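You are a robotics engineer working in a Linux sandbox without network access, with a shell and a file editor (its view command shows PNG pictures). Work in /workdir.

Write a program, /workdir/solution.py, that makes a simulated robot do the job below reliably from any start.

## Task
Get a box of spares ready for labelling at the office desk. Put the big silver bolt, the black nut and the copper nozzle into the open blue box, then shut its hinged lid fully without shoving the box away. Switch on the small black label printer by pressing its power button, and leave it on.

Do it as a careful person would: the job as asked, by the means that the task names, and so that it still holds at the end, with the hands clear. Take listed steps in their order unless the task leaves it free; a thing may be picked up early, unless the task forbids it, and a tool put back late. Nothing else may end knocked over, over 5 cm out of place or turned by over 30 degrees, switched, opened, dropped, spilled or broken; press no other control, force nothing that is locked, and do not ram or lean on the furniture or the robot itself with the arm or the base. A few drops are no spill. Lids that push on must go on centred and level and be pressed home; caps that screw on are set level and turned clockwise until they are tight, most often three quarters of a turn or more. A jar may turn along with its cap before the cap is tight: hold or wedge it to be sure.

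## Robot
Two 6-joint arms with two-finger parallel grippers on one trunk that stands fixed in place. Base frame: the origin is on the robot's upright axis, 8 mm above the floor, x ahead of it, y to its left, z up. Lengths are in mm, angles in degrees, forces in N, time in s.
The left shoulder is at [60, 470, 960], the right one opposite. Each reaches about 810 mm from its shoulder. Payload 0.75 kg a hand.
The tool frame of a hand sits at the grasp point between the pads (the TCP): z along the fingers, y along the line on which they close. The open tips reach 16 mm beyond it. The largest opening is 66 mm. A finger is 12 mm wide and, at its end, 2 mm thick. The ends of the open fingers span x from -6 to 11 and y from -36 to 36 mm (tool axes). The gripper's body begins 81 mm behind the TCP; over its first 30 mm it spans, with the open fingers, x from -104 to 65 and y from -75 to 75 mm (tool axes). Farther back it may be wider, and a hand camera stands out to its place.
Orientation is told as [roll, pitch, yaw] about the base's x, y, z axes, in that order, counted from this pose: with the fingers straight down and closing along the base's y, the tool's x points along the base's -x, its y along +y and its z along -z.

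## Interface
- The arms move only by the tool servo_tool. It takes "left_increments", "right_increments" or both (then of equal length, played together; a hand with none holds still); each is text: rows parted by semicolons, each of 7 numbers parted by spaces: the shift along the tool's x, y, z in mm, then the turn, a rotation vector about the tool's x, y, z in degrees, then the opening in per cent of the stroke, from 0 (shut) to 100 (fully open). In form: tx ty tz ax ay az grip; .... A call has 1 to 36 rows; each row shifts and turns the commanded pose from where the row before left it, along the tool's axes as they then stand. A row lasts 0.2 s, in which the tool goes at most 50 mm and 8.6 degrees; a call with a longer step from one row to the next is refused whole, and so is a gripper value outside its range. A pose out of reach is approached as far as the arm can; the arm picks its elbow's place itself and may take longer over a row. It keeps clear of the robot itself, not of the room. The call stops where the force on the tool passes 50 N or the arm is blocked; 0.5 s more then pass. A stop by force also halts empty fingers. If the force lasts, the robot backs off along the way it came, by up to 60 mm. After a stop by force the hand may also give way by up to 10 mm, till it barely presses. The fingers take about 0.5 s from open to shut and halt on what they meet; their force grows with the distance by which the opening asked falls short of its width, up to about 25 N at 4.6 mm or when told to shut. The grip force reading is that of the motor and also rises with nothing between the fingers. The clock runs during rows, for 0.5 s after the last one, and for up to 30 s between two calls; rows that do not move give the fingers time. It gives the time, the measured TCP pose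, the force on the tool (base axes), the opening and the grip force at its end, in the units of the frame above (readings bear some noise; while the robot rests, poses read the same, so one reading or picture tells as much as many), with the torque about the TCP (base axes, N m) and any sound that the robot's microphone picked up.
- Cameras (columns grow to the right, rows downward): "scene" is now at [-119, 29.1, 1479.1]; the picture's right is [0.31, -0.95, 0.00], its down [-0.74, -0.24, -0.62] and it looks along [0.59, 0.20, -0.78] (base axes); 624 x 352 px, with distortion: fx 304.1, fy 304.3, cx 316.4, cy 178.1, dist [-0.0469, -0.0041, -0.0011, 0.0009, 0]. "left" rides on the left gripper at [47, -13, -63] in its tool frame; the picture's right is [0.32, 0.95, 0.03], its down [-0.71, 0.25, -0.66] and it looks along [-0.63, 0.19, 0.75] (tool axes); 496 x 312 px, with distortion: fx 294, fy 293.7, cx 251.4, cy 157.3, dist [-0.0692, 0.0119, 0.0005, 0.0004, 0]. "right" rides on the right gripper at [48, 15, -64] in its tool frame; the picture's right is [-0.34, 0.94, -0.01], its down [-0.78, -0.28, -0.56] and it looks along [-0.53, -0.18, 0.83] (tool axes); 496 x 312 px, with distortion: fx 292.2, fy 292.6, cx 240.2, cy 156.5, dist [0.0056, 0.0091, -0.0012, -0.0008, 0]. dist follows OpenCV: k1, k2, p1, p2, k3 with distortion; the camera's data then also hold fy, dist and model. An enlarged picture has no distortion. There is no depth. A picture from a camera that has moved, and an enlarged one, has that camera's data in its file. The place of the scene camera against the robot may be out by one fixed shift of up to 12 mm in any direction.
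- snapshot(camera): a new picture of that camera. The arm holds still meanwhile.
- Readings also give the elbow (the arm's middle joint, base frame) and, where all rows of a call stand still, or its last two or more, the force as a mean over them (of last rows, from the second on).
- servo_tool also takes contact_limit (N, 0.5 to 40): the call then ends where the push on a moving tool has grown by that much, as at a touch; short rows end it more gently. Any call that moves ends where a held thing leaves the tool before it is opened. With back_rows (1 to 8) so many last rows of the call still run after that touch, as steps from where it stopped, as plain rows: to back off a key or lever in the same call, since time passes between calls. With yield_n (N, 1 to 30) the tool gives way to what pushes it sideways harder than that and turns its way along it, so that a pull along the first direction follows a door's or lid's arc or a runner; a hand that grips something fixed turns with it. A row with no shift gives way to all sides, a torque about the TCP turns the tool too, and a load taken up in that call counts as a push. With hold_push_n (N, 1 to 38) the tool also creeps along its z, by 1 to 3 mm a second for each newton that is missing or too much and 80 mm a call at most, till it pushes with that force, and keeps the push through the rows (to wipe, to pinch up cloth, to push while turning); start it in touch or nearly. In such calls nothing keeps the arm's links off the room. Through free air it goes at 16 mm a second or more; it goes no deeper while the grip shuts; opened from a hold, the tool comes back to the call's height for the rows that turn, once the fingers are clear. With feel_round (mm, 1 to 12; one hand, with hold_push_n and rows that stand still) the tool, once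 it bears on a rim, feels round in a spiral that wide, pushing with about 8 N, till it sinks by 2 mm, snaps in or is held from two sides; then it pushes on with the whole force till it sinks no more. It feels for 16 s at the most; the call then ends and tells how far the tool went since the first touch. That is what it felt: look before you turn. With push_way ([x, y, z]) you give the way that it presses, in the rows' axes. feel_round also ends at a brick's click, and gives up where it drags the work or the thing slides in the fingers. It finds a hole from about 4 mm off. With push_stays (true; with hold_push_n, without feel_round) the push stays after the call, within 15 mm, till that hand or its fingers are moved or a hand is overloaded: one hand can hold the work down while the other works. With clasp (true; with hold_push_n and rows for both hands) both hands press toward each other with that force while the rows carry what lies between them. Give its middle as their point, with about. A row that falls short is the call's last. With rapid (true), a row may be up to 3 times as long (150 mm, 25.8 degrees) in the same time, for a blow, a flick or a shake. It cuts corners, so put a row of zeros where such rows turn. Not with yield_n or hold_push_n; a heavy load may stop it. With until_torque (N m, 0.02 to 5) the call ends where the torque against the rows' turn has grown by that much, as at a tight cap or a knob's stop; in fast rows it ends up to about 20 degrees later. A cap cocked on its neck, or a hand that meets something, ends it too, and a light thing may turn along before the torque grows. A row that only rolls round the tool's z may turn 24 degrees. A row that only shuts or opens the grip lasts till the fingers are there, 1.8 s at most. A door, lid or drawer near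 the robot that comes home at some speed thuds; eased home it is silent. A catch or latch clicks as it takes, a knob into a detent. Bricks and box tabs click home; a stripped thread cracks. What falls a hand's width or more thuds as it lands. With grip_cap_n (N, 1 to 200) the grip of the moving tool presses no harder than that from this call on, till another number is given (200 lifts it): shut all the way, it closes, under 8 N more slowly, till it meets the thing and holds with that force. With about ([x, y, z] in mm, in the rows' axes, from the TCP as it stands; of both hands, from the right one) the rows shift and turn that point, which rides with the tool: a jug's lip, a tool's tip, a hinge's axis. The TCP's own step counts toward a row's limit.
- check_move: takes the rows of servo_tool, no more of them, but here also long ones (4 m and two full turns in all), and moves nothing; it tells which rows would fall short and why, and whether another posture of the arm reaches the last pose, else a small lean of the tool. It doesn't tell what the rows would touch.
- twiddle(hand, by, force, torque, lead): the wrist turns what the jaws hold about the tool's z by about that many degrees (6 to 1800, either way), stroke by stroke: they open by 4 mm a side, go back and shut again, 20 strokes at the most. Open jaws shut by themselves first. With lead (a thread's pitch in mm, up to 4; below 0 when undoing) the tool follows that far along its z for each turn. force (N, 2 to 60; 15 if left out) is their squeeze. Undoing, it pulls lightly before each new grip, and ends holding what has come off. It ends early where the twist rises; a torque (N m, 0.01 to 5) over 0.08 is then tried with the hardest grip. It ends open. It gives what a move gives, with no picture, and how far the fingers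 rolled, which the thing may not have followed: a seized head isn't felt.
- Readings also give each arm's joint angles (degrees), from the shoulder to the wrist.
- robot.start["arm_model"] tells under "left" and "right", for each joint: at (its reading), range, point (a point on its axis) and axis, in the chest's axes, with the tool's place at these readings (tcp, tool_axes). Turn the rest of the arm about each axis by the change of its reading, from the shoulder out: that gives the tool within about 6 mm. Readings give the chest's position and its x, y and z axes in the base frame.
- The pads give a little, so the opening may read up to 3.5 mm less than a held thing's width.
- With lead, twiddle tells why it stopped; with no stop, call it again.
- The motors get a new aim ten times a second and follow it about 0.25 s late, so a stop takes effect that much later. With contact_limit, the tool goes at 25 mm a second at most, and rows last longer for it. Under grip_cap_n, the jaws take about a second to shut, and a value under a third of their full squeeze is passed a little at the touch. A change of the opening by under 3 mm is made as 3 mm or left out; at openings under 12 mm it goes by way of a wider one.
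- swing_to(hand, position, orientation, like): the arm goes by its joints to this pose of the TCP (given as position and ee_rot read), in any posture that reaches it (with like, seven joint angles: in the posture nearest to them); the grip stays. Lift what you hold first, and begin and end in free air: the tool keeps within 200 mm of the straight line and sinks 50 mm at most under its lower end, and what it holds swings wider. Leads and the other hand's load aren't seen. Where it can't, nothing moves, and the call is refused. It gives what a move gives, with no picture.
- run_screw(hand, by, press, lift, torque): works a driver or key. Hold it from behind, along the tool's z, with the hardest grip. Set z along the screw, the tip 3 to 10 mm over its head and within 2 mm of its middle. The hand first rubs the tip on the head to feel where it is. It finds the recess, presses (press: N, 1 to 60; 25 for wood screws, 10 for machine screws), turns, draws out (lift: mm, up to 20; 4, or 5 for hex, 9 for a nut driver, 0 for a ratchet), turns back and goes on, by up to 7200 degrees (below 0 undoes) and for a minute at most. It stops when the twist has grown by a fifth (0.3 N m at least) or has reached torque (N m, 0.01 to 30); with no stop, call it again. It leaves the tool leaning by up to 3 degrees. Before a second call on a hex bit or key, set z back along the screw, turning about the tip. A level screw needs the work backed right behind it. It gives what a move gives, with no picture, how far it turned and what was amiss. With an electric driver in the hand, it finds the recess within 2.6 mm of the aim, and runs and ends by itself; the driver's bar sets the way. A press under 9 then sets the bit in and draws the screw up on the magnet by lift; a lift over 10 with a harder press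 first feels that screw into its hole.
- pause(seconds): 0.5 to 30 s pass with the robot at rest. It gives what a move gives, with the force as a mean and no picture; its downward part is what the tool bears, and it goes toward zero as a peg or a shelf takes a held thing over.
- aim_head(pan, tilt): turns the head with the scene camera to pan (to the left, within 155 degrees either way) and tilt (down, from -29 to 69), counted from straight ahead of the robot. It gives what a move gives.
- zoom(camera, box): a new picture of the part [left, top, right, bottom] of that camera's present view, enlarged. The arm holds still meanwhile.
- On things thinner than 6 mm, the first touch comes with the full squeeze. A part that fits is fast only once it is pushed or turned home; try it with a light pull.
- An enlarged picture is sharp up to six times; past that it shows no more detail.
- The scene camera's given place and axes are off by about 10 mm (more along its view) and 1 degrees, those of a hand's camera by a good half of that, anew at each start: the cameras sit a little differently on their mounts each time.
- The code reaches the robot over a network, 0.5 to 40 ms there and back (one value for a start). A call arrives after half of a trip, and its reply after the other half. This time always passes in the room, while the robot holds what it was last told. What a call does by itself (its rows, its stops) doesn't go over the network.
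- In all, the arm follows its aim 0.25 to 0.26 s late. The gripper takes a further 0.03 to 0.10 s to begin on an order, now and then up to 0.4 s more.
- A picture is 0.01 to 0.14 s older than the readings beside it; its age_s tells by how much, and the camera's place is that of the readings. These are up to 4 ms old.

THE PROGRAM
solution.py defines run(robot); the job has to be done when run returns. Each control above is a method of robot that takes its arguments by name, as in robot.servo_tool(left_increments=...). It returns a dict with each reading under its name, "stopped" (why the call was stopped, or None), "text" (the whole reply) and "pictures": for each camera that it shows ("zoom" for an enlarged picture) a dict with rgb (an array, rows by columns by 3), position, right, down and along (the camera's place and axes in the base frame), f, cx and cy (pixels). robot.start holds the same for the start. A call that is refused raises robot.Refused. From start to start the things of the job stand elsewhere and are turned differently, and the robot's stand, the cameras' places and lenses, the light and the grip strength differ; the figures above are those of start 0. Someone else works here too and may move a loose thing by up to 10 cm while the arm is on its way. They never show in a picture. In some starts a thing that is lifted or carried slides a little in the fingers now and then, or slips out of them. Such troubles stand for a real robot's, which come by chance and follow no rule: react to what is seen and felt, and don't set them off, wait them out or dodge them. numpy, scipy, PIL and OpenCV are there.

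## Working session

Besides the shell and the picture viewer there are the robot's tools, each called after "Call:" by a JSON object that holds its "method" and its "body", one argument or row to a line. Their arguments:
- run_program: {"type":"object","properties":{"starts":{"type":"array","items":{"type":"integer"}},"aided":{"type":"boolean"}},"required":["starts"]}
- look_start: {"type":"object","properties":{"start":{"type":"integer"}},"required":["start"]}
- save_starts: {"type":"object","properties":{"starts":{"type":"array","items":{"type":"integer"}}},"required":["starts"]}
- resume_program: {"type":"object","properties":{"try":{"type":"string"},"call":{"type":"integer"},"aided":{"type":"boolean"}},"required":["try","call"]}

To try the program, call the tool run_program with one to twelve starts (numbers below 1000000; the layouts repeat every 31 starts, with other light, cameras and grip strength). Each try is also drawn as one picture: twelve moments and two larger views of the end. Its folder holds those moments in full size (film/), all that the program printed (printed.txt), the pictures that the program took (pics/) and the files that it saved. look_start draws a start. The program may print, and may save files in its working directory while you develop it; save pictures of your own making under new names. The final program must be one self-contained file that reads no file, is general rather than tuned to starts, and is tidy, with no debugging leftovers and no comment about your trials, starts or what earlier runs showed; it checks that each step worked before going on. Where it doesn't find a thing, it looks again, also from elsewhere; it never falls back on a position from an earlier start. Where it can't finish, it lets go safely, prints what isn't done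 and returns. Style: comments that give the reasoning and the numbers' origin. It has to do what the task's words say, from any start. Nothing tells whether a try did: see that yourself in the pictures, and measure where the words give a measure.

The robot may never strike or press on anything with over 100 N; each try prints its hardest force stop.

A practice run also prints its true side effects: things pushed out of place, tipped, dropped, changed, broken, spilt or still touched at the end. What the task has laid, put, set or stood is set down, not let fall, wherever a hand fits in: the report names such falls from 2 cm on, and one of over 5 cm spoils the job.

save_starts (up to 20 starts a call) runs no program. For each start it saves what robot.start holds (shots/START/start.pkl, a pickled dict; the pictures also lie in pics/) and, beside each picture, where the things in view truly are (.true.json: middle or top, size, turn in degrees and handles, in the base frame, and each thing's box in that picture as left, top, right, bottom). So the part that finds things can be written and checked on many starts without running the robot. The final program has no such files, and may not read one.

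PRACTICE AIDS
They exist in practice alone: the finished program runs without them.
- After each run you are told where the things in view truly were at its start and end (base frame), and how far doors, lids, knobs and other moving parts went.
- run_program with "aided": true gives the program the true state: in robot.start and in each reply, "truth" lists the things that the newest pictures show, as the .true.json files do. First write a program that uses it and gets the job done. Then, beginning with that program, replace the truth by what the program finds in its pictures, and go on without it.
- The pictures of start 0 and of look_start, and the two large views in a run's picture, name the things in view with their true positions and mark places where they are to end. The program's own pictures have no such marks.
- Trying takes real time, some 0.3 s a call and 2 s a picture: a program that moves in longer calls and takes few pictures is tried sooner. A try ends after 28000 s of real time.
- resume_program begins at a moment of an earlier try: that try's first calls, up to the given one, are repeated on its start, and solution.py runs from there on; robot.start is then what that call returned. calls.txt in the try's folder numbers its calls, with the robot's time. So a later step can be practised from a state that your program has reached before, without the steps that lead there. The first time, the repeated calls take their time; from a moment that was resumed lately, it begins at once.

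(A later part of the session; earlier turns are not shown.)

```bash
cd /workdir && cat src/a_head.py src/d_vision.py
```

```text
"""Pack bolt, nut and nozzle into the blue box, shut its lid and switch the label printer on.

The arms and cameras are some degrees off, so nothing is taken from a single picture. Each thing
has a simple 3-D shape whose outline is fitted to pictures, and all outlines together give the
things' places, the desk's height and the errors of the arms and cameras. Moves are chosen from
many candidates by reach and clearance, and each step is checked by grip, sound or picture.

Lengths are in mm, angles in degrees, forces in N.
"""
import itertools
import types

import cv2
import numpy as np
from scipy.linalg import block_diag, eigvalsh
from scipy.sparse.csgraph import dijkstra
from scipy.spatial.transform import Rotation

UP = np.array([0.0, 0.0, 1.0])
HANDS = ("left", "right")


class Setback(Exception):
    """A step did not work. The hand is safe, and the step may be tried again."""


# ---------------------------------------------------------------------------- pictures

def blocked(blocks, eye, points):
    """Whether any of the blocks lies between the eye and each point."""
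    ways = np.float32(points - eye)
    starts = np.float32(eye if np.ndim(eye) == 1 else np.broadcast_to(eye, ways.shape)).reshape(-1, 3)
    hit = np.zeros(ways.size // 3, bool)
    for middle, axes, half in blocks:
        start = np.float32(axes.T @ (starts - middle).T)
        pace = 1 / (np.float32(axes.T) @ ways.reshape(-1, 3).T + np.float32(1e-12))
        spread = np.abs(np.float32(half)[:, None] * pace)
        hit |= np.maximum((-start * pace - spread).max(0), 0) < np.minimum((spread - start * pace).min(0), 1)
    return hit.reshape(ways.shape[:-1])


def paint(canvas, pixels, value):
    """Fill the convex hull of the pixels."""
    hull = cv2.convexHull(np.round(16 * np.clip(pixels, -9000, 9000)).astype(np.int32))
    cv2.fillConvexPoly(canvas, hull, value, shift=4)


def edge_grain(picture):
    """Squared gradients at twice their angle, so that edges of either sign point the same way."""
    dx, dy = (np.atleast_3d(cv2.Sobel(picture, -1, i, 1 - i, scale=1 / 8)) for i in (1, 0))
    return np.dstack([(dx * dx - dy * dy).sum(-1), 2 * (dx * dy).sum(-1)])


def arm_errors(terms, joints):
    """True less read joint angles: an offset for each joint, and sag of shoulder and elbow."""
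    return terms[..., :6] + terms[..., 6:] @ np.eye(6)[1:3] * weight_moments(joints)


class View:
    """An enlarged (so undistorted) picture, with the place that its camera is said to have."""

    def __init__(self, camera, picture, readings=None):
        self.camera, self.readings = camera, readings
        self.rgb = cv2.GaussianBlur(picture["rgb"].astype(np.float32), (0, 0), 0.7)
        self.size = np.array(self.rgb.shape[1::-1])
        self.focal, self.centre = picture["f"], np.array([picture["cx"], picture["cy"]])
        self.eye = np.array(picture["position"], float)
        self.axes = Rotation.from_matrix(
            np.array([picture[key] for key in ("right", "down", "along")], float).T).as_matrix()
        self.unhidden = np.ones(self.rgb.shape[:2], np.uint8)
        self.screens = []   # blocks of the robot that may hide things
        self.unknowns = []  # where the world keeps this camera's errors
        if readings is not None:
            tcp, tool, _ = forward(camera, readings)
            self.eye, self.axes = (self.eye - tcp) @ tool, tool.T @ self.axes
        # Thin edges, all counted alike: a shiny part's are faint, and a shadow's strong.
        edges = cv2.Canny(np.uint8(cv2.GaussianBlur(self.rgb, (0, 0), 0.7)), 16, 36, L2gradient=True)
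        self.grain = unit(edge_grain(self.rgb)) * (edges[..., None] > 0)
        self._classify()

    def _classify(self):
        """Colour classes from ratios to the desk's brown, which takes out light and colour cast."""
        red, green, blue = np.moveaxis(np.log(cv2.GaussianBlur(self.rgb, (0, 0), 1.0) + 8), -1, 0)
        warmth, rust, light = red - blue, red - green, self.rgb.mean(-1)
        wood = (warmth > 0.17) & (rust > 0) & (rust < 0.32) & (rust < 0.6 * warmth) & (light > 70)
        if wood.mean() > 0.03:
            desk_warmth, desk_rust, desk_light = (np.median(tone[wood]) for tone in (warmth, rust, light))
        else:
            desk_warmth, desk_rust, desk_light = 0.4, 0.15, 150.0
        self.blueness = np.minimum(ramp(blue - green, 0.14, 0.28), ramp(-warmth, 0.2, 0.45))
        self.greyness = ramp(warmth / desk_warmth, 0.75, 0.4)
        self.brightness = light / desk_light
        # Copper that mirrors the blue box looks dark purple.
        purple = ramp(rust - desk_rust, -0.16, -0.04) * ramp(blue - green, 0.05, 0.2) * ramp(self.brightness, 0.7, 0.5)
        self.redness = np.maximum(ramp(rust - desk_rust, 0.1, 0.22), purple)
        self.greenness = green - (red + blue) / 2
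        desk = (1 - self.greyness) * ramp(self.brightness, 0.15, 0.3) * ramp(self.brightness, 1.5, 1.3)
        self.bareness = np.maximum(desk, self.blueness)  # what a part may lie on

    def mounted(self, errors):
        """The camera's place and axes on its mount, given its lasting and its passing errors."""
        shift, tilt = np.split(errors[..., :6] + errors[..., 6:12], 2, axis=-1)
        return (self.eye + shift @ self.axes.T,
                self.axes @ turn(0, tilt[..., 0]) @ turn(1, tilt[..., 1]) @ turn(2, tilt[..., 2]))

    def pose(self, errors):
        """The same in the base frame; for a hand's camera the arm's errors follow those twelve."""
        eye, axes = self.mounted(errors)
        if self.readings is None:
            return eye, axes
        tcp, tool, _ = forward(self.camera, self.readings + arm_errors(errors[..., 12:], self.readings))
        return tcp + (tool @ eye[..., None])[..., 0], tool @ axes

    def project(self, points, eye, axes):
        """Pixels and depths of points (..., n, 3)."""
        local = (points - eye[..., None, :]) @ axes
        return self.centre + self.focal * local[..., :2] / np.maximum(local[..., 2:], 4), local[..., 2]

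    def cast(self, pixels, eye, axes, level):
        """Where the rays of pixels meet a level, or else a point far out on them."""
        rays = np.insert((pixels - self.centre) / self.focal, 2, 1, axis=-1) @ axes.T
        return eye + rays * (level - eye[2]) / np.minimum(rays[..., 2:], -0.05)

    def in_sight(self, pixels, margin=2):
        within = np.all((pixels >= margin) & (pixels <= self.size - 1 - margin), axis=-1)
        column, row = np.moveaxis(np.where(within[..., None], pixels + 0.5, 0).astype(int), -1, 0)
        return within & (self.unhidden[row, column] > 0)


# A sighting's values: the thing's place (x, y, lift over the desk, yaw, lid), the pixels by which
# blur swells its outline, its two sizes, the desk's height, and then the camera's errors.
X, Y, LIFT, YAW, LID, SWELL = range(6)
PLACE, SIZE, DESK, CAMERA = slice(0, 5), slice(6, 8), 8, slice(9, None)


class Sighting:
    """One thing in one picture: points of its outline, and the edges that go with them."""

    def __init__(self, view, shape, guess, covariance):
        self.view, self.shape = view, shape
        self.guess, self.values = guess, guess.copy()
        self.precision = np.linalg.inv(covariance)
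        self.seen = 0.0    # share of the outline that is in sight
        self.match = 0.0   # share of that which lies on edges
        self.detail = 0.4  # the same for the details alone; middling while none are in sight
        self.worst = 0.0   # the same for the direction of outline that matches least
        self.colour = 0.0  # how well the silhouette covers the thing's colour

    def _placed(self, points, values):
        """The thing's points and the camera in one frame."""
        if isinstance(self.shape, Fingers):
            return points, *self.view.mounted(values[..., CAMERA])
        origin = values[..., :3] + values[..., DESK, None] * UP
        return points @ turn(2, -values[..., YAW]) + origin[..., None, :], *self.view.pose(values[..., CAMERA])

    def outlines(self):
        return [self.view.project(*self._placed(solid, self.values))[0]
                for solid in self.shape.solids(self.values[SIZE], self.values[LID])[:self.shape.joined]]

    def misses(self, values):
        """Pixels by which the outline lies outside its edges, for values (..., n)."""
        change = values[..., [LID, SIZE.start, SIZE.start + 1]] - self.form
        points = self.points + np.tensordot(change, self.flex, 1)
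        pixels = self.view.project(*self._placed(points, values))[0]
        return ((pixels - self.edges) * self.normals).sum(-1) + values[..., SWELL, None]

    def linearised(self, values):
        misses = self.misses(values + 1e-3 * np.eye(len(values) + 1, len(values), -1))
        return misses[0], (misses[1:] - misses[0]).T / 1e-3

    def _trace(self, screens):
        """Spread points over the outline as it is now thought to be; keep those in sight."""
        shape, view, size, lid = self.shape, self.view, self.values[SIZE], self.values[LID]
        solids = shape.solids(size, lid)
        corners = np.vstack(solids)
        placed, eye, axes = self._placed(corners, self.values)
        pixels = view.project(placed, eye, axes)[0]
        own_eye = (eye - self.values[:3] - self.values[DESK] * UP) @ turn(2, self.values[YAW])
        firsts = np.cumsum([0] + [len(solid) for solid in solids])
        hulls = [first + cv2.convexHull(np.float32(pixels[first:last]), returnPoints=False)[:, 0]
                 for first, last in zip(firsts, firsts[1:])]
        sides = [pixels[np.roll(hull, -1)] - pixels[hull] for hull in hulls]
        outward = [unit(side) @ [[0, -1], [1, 0]] for side in sides]
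        mixes, normals, owners = [], [], []
        for index, hull in enumerate(hulls):
            way = np.r_[0, np.cumsum(length(sides[index]))]
            stops = np.interp(np.arange(1, way[-1], np.clip(way[-1] / 80, 3, 8)), way, np.arange(len(way)))
            side, share = stops.astype(int), stops[:, None] % 1
            pick = np.eye(len(corners))
            mix = pick[hull[side]] * (1 - share) + pick[np.roll(hull, -1)[side]] * share
            keep = shape.shows(index, mix @ corners, own_eye)
            for other in range(shape.joined):
                outside = (((mix @ pixels)[:, None] - pixels[hulls[other]]) * outward[other]).sum(-1).max(-1)
                if other != index:
                    keep &= (outside if index < shape.joined else np.abs(outside)) > 2
            mixes.append(mix[keep])
            normals.append(outward[index][side[keep]])
            owners += [index] * keep.sum()
        mix = np.vstack(mixes)
        pixels, depths = view.project(mix @ placed, eye, axes)
        keep = view.in_sight(pixels) & (depths > 20) & ~blocked(screens, eye, mix @ placed)
        outer = np.less(owners, shape.joined)
        self.seen, mix = keep[outer].sum() / max(outer.sum(), 1), mix[keep]
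        self.form, self.points = np.r_[lid, size], mix @ corners
        self.flex = np.array([mix @ (np.vstack(shape.solids(size + step[1:], lid + step[0])) - corners)
                              for step in 1e-3 * np.eye(3)]) / 1e-3
        self.edges, self.normals, self.owners = pixels[keep], np.vstack(normals)[keep], np.array(owners, int)[keep]
        self.scale = view.focal / depths[keep]  # pixels to the mm
        self.noise = np.hypot(0.4, shape.looseness * self.scale)

    def _snap(self, reach):
        """Move each point along its normal to the best edge within about `reach` mm."""
        reach = np.clip(reach * self.scale, 2.5 * self.noise, 45)
        steps = np.arange(-np.ceil(1.5 * reach.max()) - 2, np.ceil(1.5 * reach.max()) + 3)
        spots = self.edges[:, None] + steps[:, None] * self.normals[:, None]
        aside = 1.5 * self.normals[:, None] @ [[0, -1], [1, 0]]
        lanes = np.array([cv2.remap(self.view.rgb, np.float32(spots + k * aside), None, cv2.INTER_LINEAR,
                                    borderMode=cv2.BORDER_REPLICATE) for k in (-1, 0, 1)])
        fall = -np.gradient(lanes.mean(0), axis=1)
        tints = np.array(self.shape.tints)[self.owners, None]
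        strength = np.where(tints.any(-1), (fall * tints).sum(-1), length(fall))
        # Edges that cross the outline at a slant count less; so do strong ones beyond a point.
        strength = (strength - length(lanes[2] - lanes[0]) / 3) * self.view.in_sight(spots, 1)
        if isinstance(self.shape, Box):  # an edge with blue beyond it only parts light from shade
            beyond = spots + (np.maximum(3 * self.scale, 4)[:, None] * self.normals)[:, None]
            strength *= 1 - cv2.remap(self.view.blueness, np.float32(beyond), None, cv2.INTER_LINEAR)
        before, here, after = strength[:, :-2], strength[:, 1:-1], strength[:, 2:]
        merit = (np.sqrt(np.maximum(here - 1.5, 0)) * (here >= np.maximum(before, after))
                 * np.exp(-(steps[1:-1] / reach[:, None]) ** 2))
        best = np.arange(len(merit)), merit.argmax(1)
        peak = (after[best] - before[best]) / (4 * here[best] - 2 * (before[best] + after[best]) + 1e-6)
        self.found = merit[best] > 0.1
        self.edges = self.edges + (self.found * (steps[1:-1][best[1]] + peak))[:, None] * self.normals
        return reach

    def fit(self, screens, reach):
        """Pull the outline onto the picture's edges, from up to `reach` mm away."""
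        for share in (1, 0.7, 0.45, 0.25, 0.1, 0):
            self._trace(screens)
            if len(self.points) < 12:
                self.seen = self.match = 0.0
                break
            tolerance = self._snap(share * reach)
            misses, slopes = self.linearised(self.values)
            step = np.zeros(len(self.values))
            for width in (2.5, 1.6, 1.2, 1.2):
                trust = self.found * np.maximum(1 - ((misses + slopes @ step) / (width * tolerance)) ** 2, 0) ** 2
                # Neighbouring points err alike, so a whole outline counts as 30 points at most.
                self.weights = trust / (tolerance / 2.5) ** 2 * min(30 / len(trust), 1)
                step = np.linalg.solve(self.precision + slopes.T * self.weights @ slopes,
                                       self.precision @ (self.guess - self.values) - slopes.T @ (self.weights * misses))
            self.values = self.values + step
            self.match = trust.mean()
            self.worst = eigvalsh(self.normals.T * trust @ self.normals, self.normals.T @ self.normals + np.eye(2))[0]
            if np.sum(self.owners >= self.shape.joined) > 8:
                self.detail = trust[self.owners >= self.shape.joined].mean()
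        return self

    @property
    def merit(self):
        match = (0.75 * self.match + 0.25 * self.worst) * min(0.6 + 0.5 * self.seen, 1)
        oddness = 0.1 * max(self.surprise - 2.5, 0) + 0.03 * max(-2 - self.values[LID], 0)
        return match + 0.25 * self.detail + 0.25 * self.colour - oddness

    @property
    def surprise(self):
        """By how many standard deviations the fit left what was expected."""
        change = self.values - self.guess
        return np.sqrt(change @ self.precision @ change)

    def convinces(self, expected):
        """Clutter reaches a match of 0.65, and along the desk's or a sheet's edges even more.

        So where the thing is not expected, its colour and its ends have to bear it out. In the
        tray there is no clutter, but a shiny part mirrors the blue and its outline is faint.
        """
        match = self.match - 0.6 * max(0.65 - self.seen, 0)  # the less is seen, the better it must fit
        if self.seen < 0.35 or self.surprise > 5 or self.values[LID] < -5:
            return False
        if self.guess[LIFT] > 0:
            return match > (0.5 if expected else 0.6) and self.worst > 0.45 and self.colour > -0.1
        if expected:
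            return match > 0.62 and self.colour > -0.1
        if isinstance(self.shape, Bolt):
            return match > 0.72 and self.worst > 0.6 and self.detail > 0.35
        return match > 0.65 and self.worst > 0.4 and self.detail > 0.35 and self.colour > 0.25 * self.seen


class Silhouettes:
    """Compares a shape's silhouette with the colours and edges of a shrunk picture."""
    SPAN, HALF = 32, 36  # pixels to which the thing is shrunk, and half the side of a template
    BORDER = 60          # unknown pixels all round, so that a thing may lie partly outside

    def __init__(self, view, eye, axes, shape, about, screens):
        self.view, self.eye, self.axes, self.shape = view, eye, axes, shape
        depth = max((about + shape.height * UP - eye) @ axes[:, 2], 60)
        self.shrink = min(self.SPAN * depth / (shape.span * view.focal), 1)
        like, self.ground = self._shrunk(shape.likeness(view)), self._shrunk(view.bareness)
        pixels = (np.dstack(np.indices(like.shape)[::-1]) - self.BORDER + 0.5) / self.shrink - 0.5
        self.spots = view.cast(pixels, eye, axes, about[2] + shape.height)
        known = view.in_sight(pixels) & ~blocked(screens, eye, self.spots)
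        grain = cv2.GaussianBlur(self._shrunk(view.grain), (0, 0), 0.6) * 2 / self.shrink
        grain /= np.maximum(length(grain), 1)[..., None]
        self.evidence = np.float32(np.dstack([like, known, grain]) * known[..., None])

    def _shrunk(self, layer):
        small = cv2.resize(np.float32(layer), None, fx=self.shrink, fy=self.shrink, interpolation=cv2.INTER_AREA)
        return cv2.copyMakeBorder(small, *[self.BORDER] * 4, cv2.BORDER_REPLICATE)

    def _template(self, outlines, edge_weight):
        """Colour inside the outlines counts for the thing; its lack, or colour around, against."""
        inside = np.zeros((6 * self.HALF + 3,) * 2, np.uint8)
        for outline in outlines:
            paint(inside, 3 * (outline * self.shrink + self.HALF) + 1, 255)
        inside = np.float32(cv2.blur(inside, (3, 3))[1::3, 1::3]) / 255
        around = cv2.dilate(inside, np.ones((9, 9))) - inside
        grain = edge_grain(inside)
        inside /= max(inside.sum(), 1)
        return np.dstack([1.5 * inside - around / max(around.sum(), 1), -0.5 * inside,
                          edge_weight * grain / max(length(grain).sum(), 1)])

    def _slide(self, template, cell, reach):
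        """The best score of a template within `reach` of a cell, and the cell that has it."""
        half = self.HALF + reach
        row, column = np.clip(cell, half, np.array(self.ground.shape) - half - 1)
        patch = self.evidence[row - half:row + half + 1, column - half:column + half + 1]
        scores = cv2.matchTemplate(patch, template, cv2.TM_CCORR)
        return scores.max(), np.array([row, column]) - reach + np.unravel_index(scores.argmax(), scores.shape)

    def colour_score(self, outlines):
        """1 for a silhouette that is all in sight and alone of its colour; -0.5 for bare desk."""
        cell = np.round((np.vstack(outlines).mean(0) + 0.5) * self.shrink - 0.5)
        middle = (cell + 0.5) / self.shrink - 0.5
        template = self._template([outline - middle for outline in outlines], 0)
        return self._slide(template, cell[::-1].astype(int) + self.BORDER, 0)[0]

    def _seeds(self, allowed):
        """Cells in patches of the colour, those on bare desk first; all over if the area is small."""
        allowed = allowed(self.spots) * self.evidence[..., 1]
        like = cv2.morphologyEx(self.evidence[..., 0], cv2.MORPH_TOPHAT, np.ones((2 * self.SPAN,) * 2))
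        like += 0.5 * length(self.evidence[..., 2:])
        blobs = (cv2.GaussianBlur(like, (0, 0), 7) - cv2.GaussianBlur(like, (0, 0), 18)) * allowed
        cells = np.argwhere((blobs > 0.05) & (blobs == cv2.dilate(blobs, np.ones((19, 19)))))
        lattice = 26 * np.argwhere(cv2.blur(like * allowed, (26, 26))[::26, ::26] > 0.12)
        blobs *= 0.03 + cv2.GaussianBlur(self.ground, (0, 0), 18) ** 3
        return sorted(cells, key=lambda cell: -blobs[tuple(cell)])[:9] + list(lattice) * (len(lattice) < 14)

    def search(self, solids, allowed):
        """The best few (x, y, yaw) among the spots for which `allowed` holds."""
        solids = [np.zeros((1, 3))] + [solid - self.shape.height * UP for solid in solids]

        def tried(cell, yaw, reach):
            middle, *outlines = (self.view.project(self.spots[tuple(cell)] + solid @ turn(2, -yaw),
                                                   self.eye, self.axes)[0] for solid in solids)
            score, cell = self._slide(self._template([outline - middle for outline in outlines], 2), cell, reach)
            return score, tuple(cell), yaw

        chosen = []
        for score, cell, yaw in sorted((tried(cell, yaw, 19) for cell in self._seeds(allowed)
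                                        for yaw in range(0, self.shape.period, 12)), reverse=True):
            rivals = [other for _, near, other in chosen if length(np.subtract(cell, near)) < 0.4 * self.SPAN]
            if score > 0.2 and len(chosen) < 12 and all(abs(wrap(yaw - other)) > 40 for other in rivals):
                chosen.append((score, cell, yaw))
        # Again from the better spots, since the perspective changes, and in finer turns.
        for step in (8, 4):
            chosen = [max(tried(cell, yaw + k * step, 6) for k in (-1, 0, 1)) for _, cell, yaw in chosen]
        return [(*self.spots[cell][:2], yaw) for score, cell, yaw in sorted(set(chosen), reverse=True)[:6]
                if score > 0.6 * max(chosen)[0]]
```

```bash
cd /workdir && cat src/e_world.py
```

```text
# ---------------------------------------------------------------------------- what is where

SHIFTED = 150.0  # how far from its known place a thing may be: moved by 100 mm, and errors


class Thing:
    """A thing of the job, as last sighted."""

    def __init__(self, world, name, shapes):
        self.world, self.name, self.shapes, self.shape = world, name, shapes, shapes[0]
        self.size_unknowns = world.add(np.ones(2), self.shape.size_spread)
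        self.place_unknowns = self.sighting = self.last_seen = None
        self.found = self.in_tray = False

    @property
    def place(self):
        return self.world.values[self.place_unknowns]

    @property
    def size(self):
        return self.world.values[self.size_unknowns]

    @property
    def origin(self):
        return self.place[:3] + self.world.desk * UP

    @property
    def axes(self):
        return turn(2, self.place[YAW])

    def locate(self, shape, place_unknowns):
        self.shape, self.place_unknowns, self.found = shape, place_unknowns, True
        self.in_tray = isinstance(shape, Part) and self.world.in_tray(self.origin)

    def suppose(self, shape, place):
        """Note where the hand has put it, until a picture tells better."""
        self.locate(shape, self.world.add(place, np.full(5, 30.0)))

    def forget(self):
        if self.found:
            self.last_seen, self.found, self.in_tray = self.origin, False, False

    def corners(self):
        return np.vstack(self.shape.solids(self.size, self.place[LID])) @ self.axes.T + self.origin

    def blocks(self, lid=None):
        own = self.shape.blocks(self.size, self.place[LID] if lid is None else lid)
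        return moved_blocks(own, self.axes, self.origin)


class World:
    """The least-squares estimate of all unknowns from all sightings so far."""

    def __init__(self):
        self.values, self.guesses, self.spreads = np.zeros((3, 0))
        self.covariance = np.zeros((0, 0))
        self.sightings, self.ties = [], []
        self.sites = []  # all places where things have been seen: there is desk between them
        self.finger_sightings = dict.fromkeys(HANDS, 0)
        self.desk_unknown = self.add([750.0], [25.0])  # an office desk's usual height
        self.mounts = {hand: self.add(np.zeros(6), [4, 4, 8, 0.6, 0.6, 0.6]) for hand in HANDS}
        self.mounts["scene"] = self.add(np.zeros(6), [11, 11, 15, 0.85, 0.85, 0.85])
        # Joint offsets grow toward the wrist; the last two are sags in degrees per N m.
        self.arm_terms = {hand: self.add([0, 0, 0, 0, 0, 0, 0.04, 0.06],
                                         [0.9, 0.9, 0.9, 2.2, 2.2, 2.5, 0.05, 0.1]) for hand in HANDS}
        self.turn_head()
        self.box = Thing(self, "box", [Box()])
        self.printer = Thing(self, "printer", [Printer()])
        self.parts = [Thing(self, "bolt", [Bolt(False)]), Thing(self, "nut", [Nut(True), Nut(False)]), Thing(self, "nozzle", [Nozzle(True), Nozzle(False)])]
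        self.things = [self.box, self.printer] + self.parts
        self.fingers = Thing(self, "fingers", [Fingers()])

    def add(self, guesses, spreads):
        """Make new unknowns; gives their indices."""
        first = len(self.values)
        self.values, self.guesses = np.r_[self.values, guesses], np.r_[self.guesses, guesses]
        self.spreads = np.r_[self.spreads, spreads]
        self.covariance = block_diag(self.covariance, np.diag(np.square(spreads)))
        return np.arange(first, len(self.values))

    def turn_head(self):
        """Part of the head camera's error is fixed to the trunk, and so changes with each turn."""
        self.head_play = self.add(np.zeros(6), np.repeat([4, 0.3], 3))

    @property
    def desk(self):
        return self.values[self.desk_unknown[0]]

    def joint_errors(self, hand, joints):
        return arm_errors(self.values[self.arm_terms[hand]], joints)

    def camera(self, view):
        return view.pose(self.values[view.unknowns])

    def admit(self, view):
        """Give a view its unknowns. Play in the wrist shakes a hand's camera anew each time."""
        if view.camera in HANDS:
            play = self.add(np.zeros(6), np.repeat([0.5, 0.15], 3))
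            view.unknowns = np.r_[self.mounts[view.camera], play, self.arm_terms[view.camera]]
        else:
            view.unknowns = np.r_[self.mounts[view.camera], self.head_play]

    def _fingers(self, view, opening):
        return self.sighting(view, self.fingers, self.fingers.shape, [0, 0, 0, 0, opening], np.full(5, 0.3))

    def fit_fingers(self, view, opening):
        """The outline of the open fingers tells how the camera sits on its hand."""
        known = self.finger_sightings[view.camera]
        if opening > FULL_OPENING - 3 and known < 3:
            sighting = self._fingers(view, opening).fit([], 2 if known else 12)
            if sighting.match > 0.8:
                self.accept(self.fingers, sighting)
                self.finger_sightings[view.camera] += 1

    def mask_fingers(self, view, opening):
        for outline in self._fingers(view, opening).outlines():
            paint(view.unhidden, outline, 0)
        view.unhidden = cv2.erode(view.unhidden, np.ones((11, 11)))

    def blocks(self, but=()):
        return [one for thing in self.things if thing.found and thing not in but for one in thing.blocks()]

    def in_tray(self, point):
        if not self.box.found:
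            return False
        x, y, _ = np.abs((point - self.box.origin) @ self.box.axes) / self.box.size[0]
        return x < Box.HALF_LENGTH and y < Box.HALF_WIDTH

    def box_misfit(self, view):
        """The share of blue beside the box and of desk in it; for views that hide its outline."""
        box, (eye, axes) = self.box, self.camera(view)
        pixels = np.transpose(grid(*(range(2, side, 4) for side in view.size)))
        ends = view.cast(pixels, eye, axes, self.desk)
        shown = view.in_sight(pixels) & ~blocked(view.screens, eye, ends)
        column, row = pixels[shown].astype(int).T
        half = np.array([Box.HALF_LENGTH, Box.HALF_WIDTH, Box.RIM / 2]) * box.size[0]
        both = [(box.origin + half[2] * UP, box.axes, half), box.blocks()[4]]
        core, rind = (blocked([(*where, size + more) for *where, size in both], eye, ends[shown]) for more in (-12, 8))
        blue = view.blueness[row, column] > 0.6
        desk = view.bareness[row, column] - view.blueness[row, column] > 0.8
        return (np.sum(blue & ~rind) + np.sum(desk & core)) / max(np.sum(blue | core), 0.08 * len(pixels))

    def sighting(self, view, thing, shape, place, spread):
        """A sighting to be fitted, of a thing that is thought to be at `place`."""
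        shared = np.r_[thing.size_unknowns, self.desk_unknown, view.unknowns]
        covariance = block_diag(np.diag(np.square(np.r_[spread, 0.3])), self.covariance[np.ix_(shared, shared)])
        return Sighting(view, shape, np.r_[place, 0, self.values[shared]], covariance)

    def accept(self, thing, sighting, unmoved=False):
        """Take a sighting in. It has a place of its own, tied to the last unless the thing moved.

        If the thing is held to be `unmoved`, a sighting that says otherwise is dropped instead.
        """
        own = self.add(sighting.guess[:6], np.diag(sighting.precision)[:6] ** -0.5)
        unknowns = np.r_[own, thing.size_unknowns, self.desk_unknown, sighting.view.unknowns]
        self.values[unknowns] = sighting.values
        self.sightings.append((sighting, unknowns))
        self.solve()
        if thing is self.fingers:
            return
        last, new = thing.place_unknowns, own[PLACE]
        stayed = thing.found and thing.shape is sighting.shape and self._tie(last, new, thing.shape)
        if unmoved and not stayed:
            self.sightings.pop()
            self.solve()
            return
        thing.sighting = sighting
        thing.locate(sighting.shape, new)
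        if thing is self.box and last is not None and not stayed:
            self._move_contents(self.values[last], self.values[new])
        if all(length(thing.origin - site) > 40 for site in self.sites):
            self.sites.append(thing.origin)

    def _tie(self, last, new, shape):
        step = np.zeros((5, len(self.values)))
        step[range(5), new], step[range(5), last] = 1, -1
        change = step @ self.values
        whole_turns = np.zeros(5)
        period = min(shape.period, 180)  # a thing taken back to front has not moved either
        whole_turns[YAW] = np.round(change[YAW] / period) * period
        change -= whole_turns
        slack = np.array([0.4, 0.4, 0.4, 60 / shape.span, 0.3]) * (4 if isinstance(shape, Bolt) else 1)
        if change @ np.linalg.solve(step @ self.covariance @ step.T + np.diag(slack ** 2), change) < 30:
            self.ties.append((last, new, whole_turns, slack))
            self.solve()
            return True
        return False

    def _move_contents(self, last, new):
        """What lies in the box goes along with it."""
        twist = wrap(2 * (new[YAW] - last[YAW])) / 2
        for part in self.parts:
            if part.in_tray:
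                spot = new[:3] + turn(2, twist) @ (part.place[:3] - last[:3])
                part.suppose(part.shape, np.r_[spot, part.place[YAW] + twist, 0])

    def solve(self):
        for _ in range(6):
            normal = np.diag(self.spreads ** -2.0)
            pull = normal @ (self.guesses - self.values)
            for sighting, unknowns in self.sightings:
                misses, slopes = sighting.linearised(self.values[unknowns])
                # Sound sightings leave 5 to 20 here; one at odds with the rest counts less.
                weights = sighting.weights * min(40 / (sighting.weights @ misses ** 2), 1)
                normal[np.ix_(unknowns, unknowns)] += slopes.T * weights @ slopes
                pull[unknowns] -= slopes.T @ (weights * misses)
            for last, new, whole_turns, slack in self.ties:
                change = self.values[new] - self.values[last] - whole_turns
                weights = slack ** -2.0
                both = np.r_[last, new]
                normal[np.ix_(both, both)] += np.kron([[1, -1], [-1, 1]], np.diag(weights))
                pull[both] += np.r_[weights * change, -weights * change]
            self.covariance = np.linalg.inv(normal)
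            step = self.covariance @ pull
            self.values = self.values + step
            if step @ pull < 0.5:
                break


class Search:
    """Looks for a thing, lying one way up, in one picture."""
    JOGS = np.array([(0.14, 0, 0), (0, 0.05, -5), (0, 0.06, 0)])  # spans along x and y, degrees

    def __init__(self, world, view, thing, shape, about):
        self.world, self.view, self.thing, self.shape = world, view, thing, shape
        self.screens = view.screens + world.blocks(but=[thing])
        self.silhouettes = Silhouettes(view, *world.camera(view), shape, about, self.screens)

    def fitted(self, x, y, yaw, lid):
        boxed = isinstance(self.shape, Part) and self.world.in_tray(np.array([x, y, 0]))
        # A lid past upright lies on its stop. That has to count: edge-on, it mirrors the desk.
        lid, lid_spread = (Box.OPEN, 1.5) if lid > 95 else (lid, 10)
        place = [x, y, Box.FLOOR * boxed, yaw, lid]
        spread = [100, 100, 1.5 if boxed else 0.4, 30, lid_spread]
        sighting = self.world.sighting(self.view, self.thing, self.shape, place, spread)
        sighting.fit(self.screens, 0.04 * self.shape.span + 1)
        sighting.colour = self.silhouettes.colour_score(sighting.outlines())
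        return sighting

    def jogged(self, sighting, along, across, twist):
        """The better of a sighting and a new fit from a little aside."""
        yaw, lid = sighting.values[[YAW, LID]]
        x, y, _ = sighting.values[:3] + turn(2, yaw) @ [along, across, 0] * self.shape.span
        return max(sighting, self.fitted(x, y, yaw + twist, lid), key=lambda one: one.merit)

    def polished(self, sighting):
        """A middling fit may cling to a facet or a shadow: jog it while that helps."""
        for _ in range(3):
            before = sighting.merit
            for jog in np.r_[self.JOGS, -self.JOGS]:
                if 0.4 < sighting.match < 0.87:
                    sighting = self.jogged(sighting, *jog)
            if sighting.merit < before + 0.03:
                break
        return sighting

    def candidates(self, allowed, lid):
        solids = self.shape.solids(self.thing.size, lid)[:self.shape.joined]
        found = [self.fitted(*start, lid) for start in self.silhouettes.search(solids, allowed)]
        found.sort(key=lambda sighting: -sighting.merit)
        best = [self.polished(self.jogged(sighting, 0, 0, 180)) for sighting in found[:2]]
        return best + [self.fitted(*one.values[[X, Y, YAW, LID]] + [0, 0, 180, 0]) for one in best] + found[2:]


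def candidates(world, view, thing, about, within):
    """Whatever looks like the thing within some distance of a spot on the desk, best first."""
    if thing is not world.box:
        lids = [0.0]
    elif thing.found:
        lids = [thing.place[LID]]
    else:
        lids = [Box.OPEN, 70.0] + [35.0, Box.AJAR] * (thing.last_seen is not None)
    found = [sighting for shape in thing.shapes for lid in lids
             for sighting in Search(world, view, thing, shape, about).candidates(
                 lambda spots: length((spots - about)[..., :2]) < within, lid)]

    def rank(sighting):
        """In doubt, a thing is as it was, and the printer faces whoever sits at the desk."""
        yaw = sighting.values[YAW]
        if thing is world.printer:
            spot = np.r_[sighting.values[:2], world.desk]
            likely = abs(wrap(yaw + 90 - bearing(spot - SHOULDER[nearer_hands(spot)[0]]))) < 90
        else:
            likely = thing.sighting is not None and abs(wrap(yaw - thing.sighting.values[YAW])) < 45
        return sighting.merit + (0.06 + 0.07 * likely) * (sighting.shape is thing.shape)

    found.sort(key=rank, reverse=True)
    return [one for k, one in enumerate(found)
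            if all(length((one.values - better.values)[:2]) > one.shape.span / 2 for better in found[:k])]


def confirm(world, view, thing):
    """Take in a thing if the picture shows it where it was. Gives the sighting in any case."""
    search = Search(world, view, thing, thing.shape, thing.origin)
    sighting = search.polished(search.fitted(*thing.place[[X, Y, YAW, LID]]))
    if sighting.convinces(expected=length((sighting.values[:3] - thing.place[:3])[:2]) < 6):
        world.accept(thing, sighting)
    return sighting


def discover(world, view, thing, about, within, unmoved=False):
    """Take in a thing if the picture shows it near a spot. Tells whether it does."""
    for sighting in candidates(world, view, thing, about, within)[:3]:
        if sighting.convinces(expected=False):
            world.accept(thing, sighting, unmoved)
            return thing.sighting is sighting
    return False
```

```bash
cd /workdir && cat src/i_scout.py dev/zdebug.py
```

```text
# ---------------------------------------------------------------------------- getting about and looking

class Scout:
    """Takes the arms from place to place, and finds things with the three cameras."""

    def __init__(self, robot):
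        self.robot, self.world = robot, World()
        self.arms = {hand: Arm(robot, self.world, hand) for hand in HANDS}
        self.planner = Planner(self.world, self.arms)
        self.rng = np.random.default_rng(0)
        self.parked, self.calibrated = set(), set()
        self.whole = {}  # each camera's latest whole picture
        self.first = {camera: self.picture(camera) for camera in ("scene",) + HANDS}

    def picture(self, camera, middle=None, radius=None):
        """A whole picture, or the part of it within `radius` of a point, enlarged up to six times."""
        size = np.array(self.robot.start["pictures"][camera]["rgb"].shape[1::-1])
        centre = half = size / 2
        if middle is not None:
            whole = self.whole[camera]
            (pixel,), (depth,) = whole.project(middle[None], *self.world.camera(whole))
            half = half * np.clip(radius * whole.focal / max(depth, 1) / half[1], 1 / 6, 1)
            centre = np.clip(pixel, half, size - half)
        box = np.round(np.r_[centre - half, centre + half]).astype(int).tolist()
        arm = self.arms.get(camera)
        view = View(camera, self.robot.zoom(camera=camera, box=box)["pictures"]["zoom"], arm and arm.readings)
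        self.world.admit(view)
        view.screens = ROBOT_BLOCKS + self.planner.other_arms(camera)
        if middle is None:
            self.whole[camera] = view
            if arm:
                self.world.fit_fingers(view, arm.width)
        if arm:
            self.world.mask_fingers(view, arm.width)
            if arm.held:
                tcp, axes = arm.pose
                view.screens += [(tcp + axes @ ball[:3], axes, np.full(3, ball[3] + 3)) for ball in arm.held.load]
        return view

    def head_picture(self, middle, radius):
        whole = self.whole["scene"]
        if not whole.in_sight(whole.project(middle[None], *self.world.camera(whole))[0], 25)[0]:
            way = middle - whole.eye
            self.robot.aim_head(pan=float(np.clip(bearing(way), -150, 150)),
                                tilt=float(min(np.degrees(np.arctan2(-way[2], length(way[:2]))), 68)))
            self.world.turn_head()
            self.picture("scene")
        return self.picture("scene", middle, radius)

    def travel(self, hand, joints):
        """Go round all that is known to a posture."""
        arm, world = self.arms[hand], self.world
        # Until box and printer are found, keep higher than they stand.
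        over = 60 if world.box.found and world.printer.found else 150 if world.box.found else 210
        lowest = min(arm.pose[0][2], forward(hand, joints)[0][2])
        room = self.planner.room(hand, arm.width, more=self.planner.other_arms(hand),
                                 load=arm.held and arm.held.load, floor=np.clip(lowest - 55, world.desk, world.desk + over))
        arm.anchor()
        stations = Route(room, arm.joints, joints, self.rng).stations()
        if stations is None:
            raise Setback(f"no free way for the {hand} hand")
        self.parked.discard(hand)
        # Each station comes twice, so that the trailing arm does not cut the corner.
        path = [posture for a, b in zip(stations, stations[1:]) for posture in (*room.stride(a, b, 30)[1:], b)]
        if not (arm.follow(path) and arm.settle(joints)):
            raise Setback(f"the {hand} arm was stopped: {arm.reply['stopped']}")

    def park(self, hand, spots, weights):
        self.travel(hand, self.planner.park(hand, self.whole["scene"].eye, spots, weights))
        self.parked.add(hand)

    def withdraw(self, hands):
        """Fold arms away from the things."""
        for hand in hands:
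            if hand not in self.parked and self.world.sites:
                spots = np.vstack([site + ring(60, 30) for site in self.world.sites])
                self.park(hand, spots, np.ones(len(spots)))

    def hand_picture(self, hand, points, distances, **options):
        """Bring a hand's camera to where it sees the points, and take a picture."""
        self.withdraw(set(HANDS) - {hand})
        arm = self.arms[hand]
        plan = self.planner.view(hand, self.whole[hand] if arm.held else self.first[hand], points, distances, **options)
        if plan is None:
            raise Setback(f"the {hand} hand finds no place to look from")
        self.travel(hand, plan.joints)
        if not arm.held:
            arm.grip(FULL_OPENING)
        return self.picture(hand)

    def recognise(self, view, thing, about, within):
        """Look for a thing near a spot; the likely candidates get an enlarged picture each."""
        likely = [one for one in candidates(self.world, view, thing, about, within)
                  if one.match > 0.45 and one.worst > 0.4 - 0.5 * one.colour and one.colour > -0.05]
        for sighting in likely[:2]:
            spot, span = np.r_[sighting.values[:2], self.world.desk], thing.shape.span
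            closer = self.picture(view.camera, spot + thing.shape.height * UP, 35 + 0.65 * span)
            if discover(self.world, closer, thing, spot, span):
                return True
        return False

    def resight(self, view, thing):
        """Whether a picture shows a thing where it was, or else shifted by a hand's breadth."""
        return (confirm(self.world, view, thing) is thing.sighting
                or discover(self.world, view, thing, thing.origin, SHIFTED))

    def calibrate(self, hand, mark):
        """Three pictures of a big thing, with the wrist turned differently, tell the arm's errors."""
        if hand in self.calibrated:
            return
        world, sighted = self.world, 0
        self.find(mark)
        for roll, twist in ((-25, -70), (25, 0), (25, 70), (-15, 0), (0, -35), (0, 35)):
            view = self.hand_picture(
                hand, mark.corners(), (340, 420, 520), but=[mark], floor=150,
                facing=unit(UP - 0.3 * mark.axes[:, 1]),
                wish=lambda joints: 0.25 * np.abs(joints[:, [3, 5]] - (roll, twist)).sum(-1))
            if discover(world, view, mark, mark.origin, SHIFTED, unmoved=True):
                sighted += 1
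                for thing in world.things:
                    if thing.found and thing is not mark:
                        confirm(world, view, thing)
            if sighted == 3:
                break
        if sighted < 2:
            mark.forget()
            raise Setback(f"the {hand} hand does not see the {mark.name}")
        self.calibrated.add(hand)

    def search(self, thing, about, spread):
        """Comb the desk round a spot: with the head, then with the hands where that sees nothing."""
        world = self.world
        x, y = grid(range(-520, 521, 40), range(-520, 521, 40))
        spots = np.c_[about[0] + x, about[1] + y, np.full(len(x), world.desk + 20)]
        chances = np.exp(-(x * x + y * y) / spread ** 2) + 0.02 * (np.hypot(x, y) < 520)
        chances *= np.min([length(spots - SHOULDER[hand]) for hand in HANDS], axis=0) < 950
        chances *= distance_to(ROBOT_BLOCKS, spots + 40 * UP) > 0
        for hand in HANDS:
            self.park(hand, spots, chances)
        neighbours = length(spots[:, None] - spots) < 150
        for by_hand in (False, True)[:1 + world.box.found]:
            open_spots = by_hand | ~blocked(ROBOT_BLOCKS + self.planner.other_arms("scene") + world.blocks(), self.whole["scene"].eye, spots)
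            for _ in range(8):
                best = np.argmax(open_spots * (neighbours @ (chances * open_spots)))
                patch = neighbours[best] & open_spots & (chances > 0.2 * chances[neighbours[best]].max())
                if not patch.any():
                    break
                if by_hand:
                    hand = nearer_hands(spots[best])[0]
                    marks = [mark for mark in (world.box, world.printer) if mark.found]
                    self.calibrate(hand, min(marks, key=lambda mark: length(mark.origin - SHOULDER[hand])))
                    try:
                        view = self.hand_picture(hand, spots[patch], (300, 400, 500), floor=150)
                    except Setback:
                        chances[patch] *= 0.05
                        continue
                else:
                    view = self.head_picture(spots[best], 100 + thing.shape.span)
                if self.recognise(view, thing, spots[best] - 20 * UP, 400):
                    return
                eye, axes = world.camera(view)
                seen = view.in_sight(view.project(spots, eye, axes)[0], 25)
                for aside in ring(30, 0, 4):
                    seen &= ~blocked(view.screens + world.blocks(), eye, spots + aside)
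                chances[seen] *= 0.05
                chances[patch] *= 0.6
        raise Setback(f"the {thing.name} is not to be seen")

    def find(self, thing):
        """Make sure that a thing's place is known."""
        world, whole = self.world, self.whole["scene"]
        if thing.found:
            return
        if thing.last_seen is not None:
            about, spread = thing.last_seen, SHIFTED
        elif world.box.found:
            about, spread = world.box.origin, 350.0
        else:
            about, spread = whole.cast(whole.size / 2, *world.camera(whole), world.desk), 450.0
        if not self.recognise(self.head_picture(about, spread), thing, about, 1.3 * spread):
            self.search(thing, about, spread)

    def clear_the_view(self):
        """Fold the arms out of the head camera's picture."""
        world, whole = self.world, self.whole["scene"]
        spots = whole.cast(np.transpose(grid(*np.linspace(0.2, 0.8, 14) * whole.size[:, None])), *world.camera(whole), world.desk)
        for hand in HANDS:
            self.park(hand, spots, 1.0 - blocked(ROBOT_BLOCKS, whole.eye, spots))




# ---- dev only
import pickle, time, traceback
_run = run
def run(robot):
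    np.set_printoptions(precision=1, suppress=True, linewidth=200)
    L = open('log.txt', 'w', buffering=1); T = {}; D = {'views': [], 'calls': []}; J = []; now = [0.0]
    NAMES={'box':'lunch box','printer':'label printer','bolt':'hex bolt','nut':'hex nut','nozzle':'gas nozzle'}
    def log(*a): print('%3d %5.0f' % (len(D['calls']), now[0]), *a, file=L)
    def note(r):
        for t in r.get('truth', []):
            o = T.get(t['name'])
            if o and not (J and any(a.opening == 0 and a.width > 5 for a in J[0].arms.values()) and t['name'][:3] in 'hex gas') and (length(np.subtract(o['centre'], t['centre'])) > 2 or o.get('now') != t.get('now')): log('   TRUTH', t['name'], o['centre'], '->', t['centre'], 'yaw', t.get('yaw'), 'tilt', t.get('tilt'), t.get('now', ''))
            T[t['name']] = t
    def slim(r): return {**r, 'pictures': {c: {a: b for a, b in p.items() if a != 'rgb'} for c, p in r.get('pictures', {}).items()}}
    class R:
        start = robot.start; Refused = robot.Refused
        def __getattr__(s, n):
            def call(**k):
                try: r = getattr(robot, n)(**k)
                except robot.Refused as e: log('   REFUSED', n, e); D['calls'].append((n, k, None)); raise
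                note(r); now[0] = r.get('time_s', now[0])
                D['calls'].append((n, k, slim(r)))
                if r.get('stopped') or r.get('heard'): log('   EVENT', n, r.get('stopped'), r.get('heard'))
                return r
            return call
    note(robot.start); D['start'] = slim(robot.start)
    def brief(a): return getattr(a, 'name', None) or (a if isinstance(a, str) else getattr(getattr(a, 'part', None), 'name', ''))
    def hook(cls, name, before=None, after=None):
        f = getattr(cls, name)
        def g(*a, **k):
            if before: before(*a, **k)
            try: r = f(*a, **k)
            except Setback as e:
                if not hasattr(e, 'logged'): e.logged = 1; log('  SETBACK in', name, e)
                raise
            if after: after(r, *a, **k)
            return r
        setattr(cls, name, g)
    for n in ('pack', 'pick', 'put', 'swing_lid', 'latch_lid', 'shut_lid', 'switch_on', 'search', 'take_back', 'inspect', 'last_look', 'park', 'check_tray', 'relay'):
        if hasattr(Job, n): hook(Job, n, before=lambda s, *a, n=n, **k: log(n, *map(brief, a)))
    views = []; hook(Scout, 'clear_the_view', before=J.append)
    def pic(v, s, *a, **k): v.no = len(D['calls']); v.marks = []; v.T = dict(T); views.append(v)
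    hook(Scout, 'picture', after=pic)
    def desc(s): return s.view.camera[0].upper() + ' v%.2f m%.2f w%.2f d%.2f c%.2f z%.1f' % (s.seen, s.match, s.worst, s.detail, s.colour, s.surprise)
    def mark(s, ok):
        if hasattr(s, 'weights') and len(s.weights) == len(s.points) and hasattr(s.view, 'marks'): s.view.marks.append((s.edges + s.normals * s.misses(s.values)[:, None], s.weights / max(s.weights.max(), 1e-9), ok))
    def acc(r, w, th, s, *a, **k):
        if th.name == 'fingers': return
        if th.sighting is not s: return log('    DROPPED', th.name, desc(s))
        t = T.get(NAMES[th.name]); mark(s, True)
        log('    +', th.name, 'up' if getattr(th.shape, 'standing', 0) else '', desc(s), np.r_[th.origin, th.place[3]].round().astype(int), 'lid %.1f/%.1f' % (s.values[LID], th.place[LID]) if th.name == 'box' else '', 's%.3f' % (th.size[0] * th.size[1]), 'tied' if w.ties and w.ties[-1][1][0] == th.place_unknowns[0] else 'new', 'err %s' % (th.origin - np.r_[t['centre'][:2], t['foot_top_z'][0]]) if t else '')
    hook(World, 'accept', after=acc)
    G = globals(); c0 = G['confirm']; k0 = G['candidates']
    def confirm(w, v, th, *a, **k):
        s = c0(w, v, th, *a, **k)
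        if s is not th.sighting and s.seen > 0.1: log('    -', th.name, desc(s)); mark(s, False)
        return s
    def candidates(w, v, th, *a, **k):
        c = k0(w, v, th, *a, **k); log('    ?', th.name, *['%s %s |' % (desc(s), s.values[[0, 1, 3]]) for s in c[:2]])
        for s in c[:1]: mark(s, False)
        return c
    G['confirm'] = confirm; G['candidates'] = candidates
    hook(Arm, 'grip', after=lambda r, a, o: o == 0 and log('    grip', a.hand, a.width))
    hook(Arm, 'reach', after=lambda r, a, tcp, ax: log('    reach', r, tcp, 'off', a.pose[0] - tcp, 'F', a.force))
    hook(Arm, '_learn', before=lambda a, j: not a.trim.any() and log('      first', forward(a.hand, j)[0] - a.pose[0]))
    hook(Arm, 'relax', before=lambda a: log('    RELAX', a.force))
    hook(Planner, 'way_out', after=lambda r, *a: r.any() and log('    WAYOUT', r))
    hook(World, 'box_misfit', after=lambda r, w, v: log('    misfit', v.camera, '%.3f' % r))
    hook(Job, 'lamp_is_lit', after=lambda r, j, *a, **k: log('    lamp', r, getattr(j, 'green', '')))
    pressing = []
    hook(Arm, 'press', before=lambda a, tcp, *x, **k: pressing.append(tcp), after=lambda r, *x, **k: (pressing.clear(), log('    pressed', r)))
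    hook(Arm, 'tap', after=lambda r, a, *x, **k: log('    tapped', x[-1]))
    hook(Arm, 'follow', after=lambda r, a, *x, **k: pressing and log('      at', a.pose[0] - pressing[0], 'F', a.force))
    hook(Planner, 'transfer', after=lambda g, *a, **k: log('    plan', g and '%s c%.0f+%.0f tilt %.0f/%.0f %s %s' % (g.hand, g.cost, g.release.cost, np.degrees(np.arccos(-g.axes[2, 2])), np.degrees(np.arccos(-g.release.axes[2, 2])), 'up' if g.release.shape.standing else 'lying', g.release.place.round())))
    try: _run(R())
    except Exception: log(traceback.format_exc()); print(traceback.format_exc()[-600:])
    log('end cpu', time.process_time(), 'MB', __import__('resource').getrusage(0).ru_maxrss // 1024)
    w = J[0].world
    D['world'] = dict(values=w.values, guesses=w.guesses, spreads=w.spreads, covariance=np.float32(w.covariance))
    D['views'] = [dict(no=v.no, camera=v.camera, readings=v.readings, unknowns=v.unknowns, screens=v.screens, T=v.T, unhidden=np.packbits(v.unhidden)) for v in views]
    pickle.dump(D, open('state.pkl', 'wb'))
    pickle.dump({v.no: v.marks for v in views}, open('marks.pkl', 'wb'))
```

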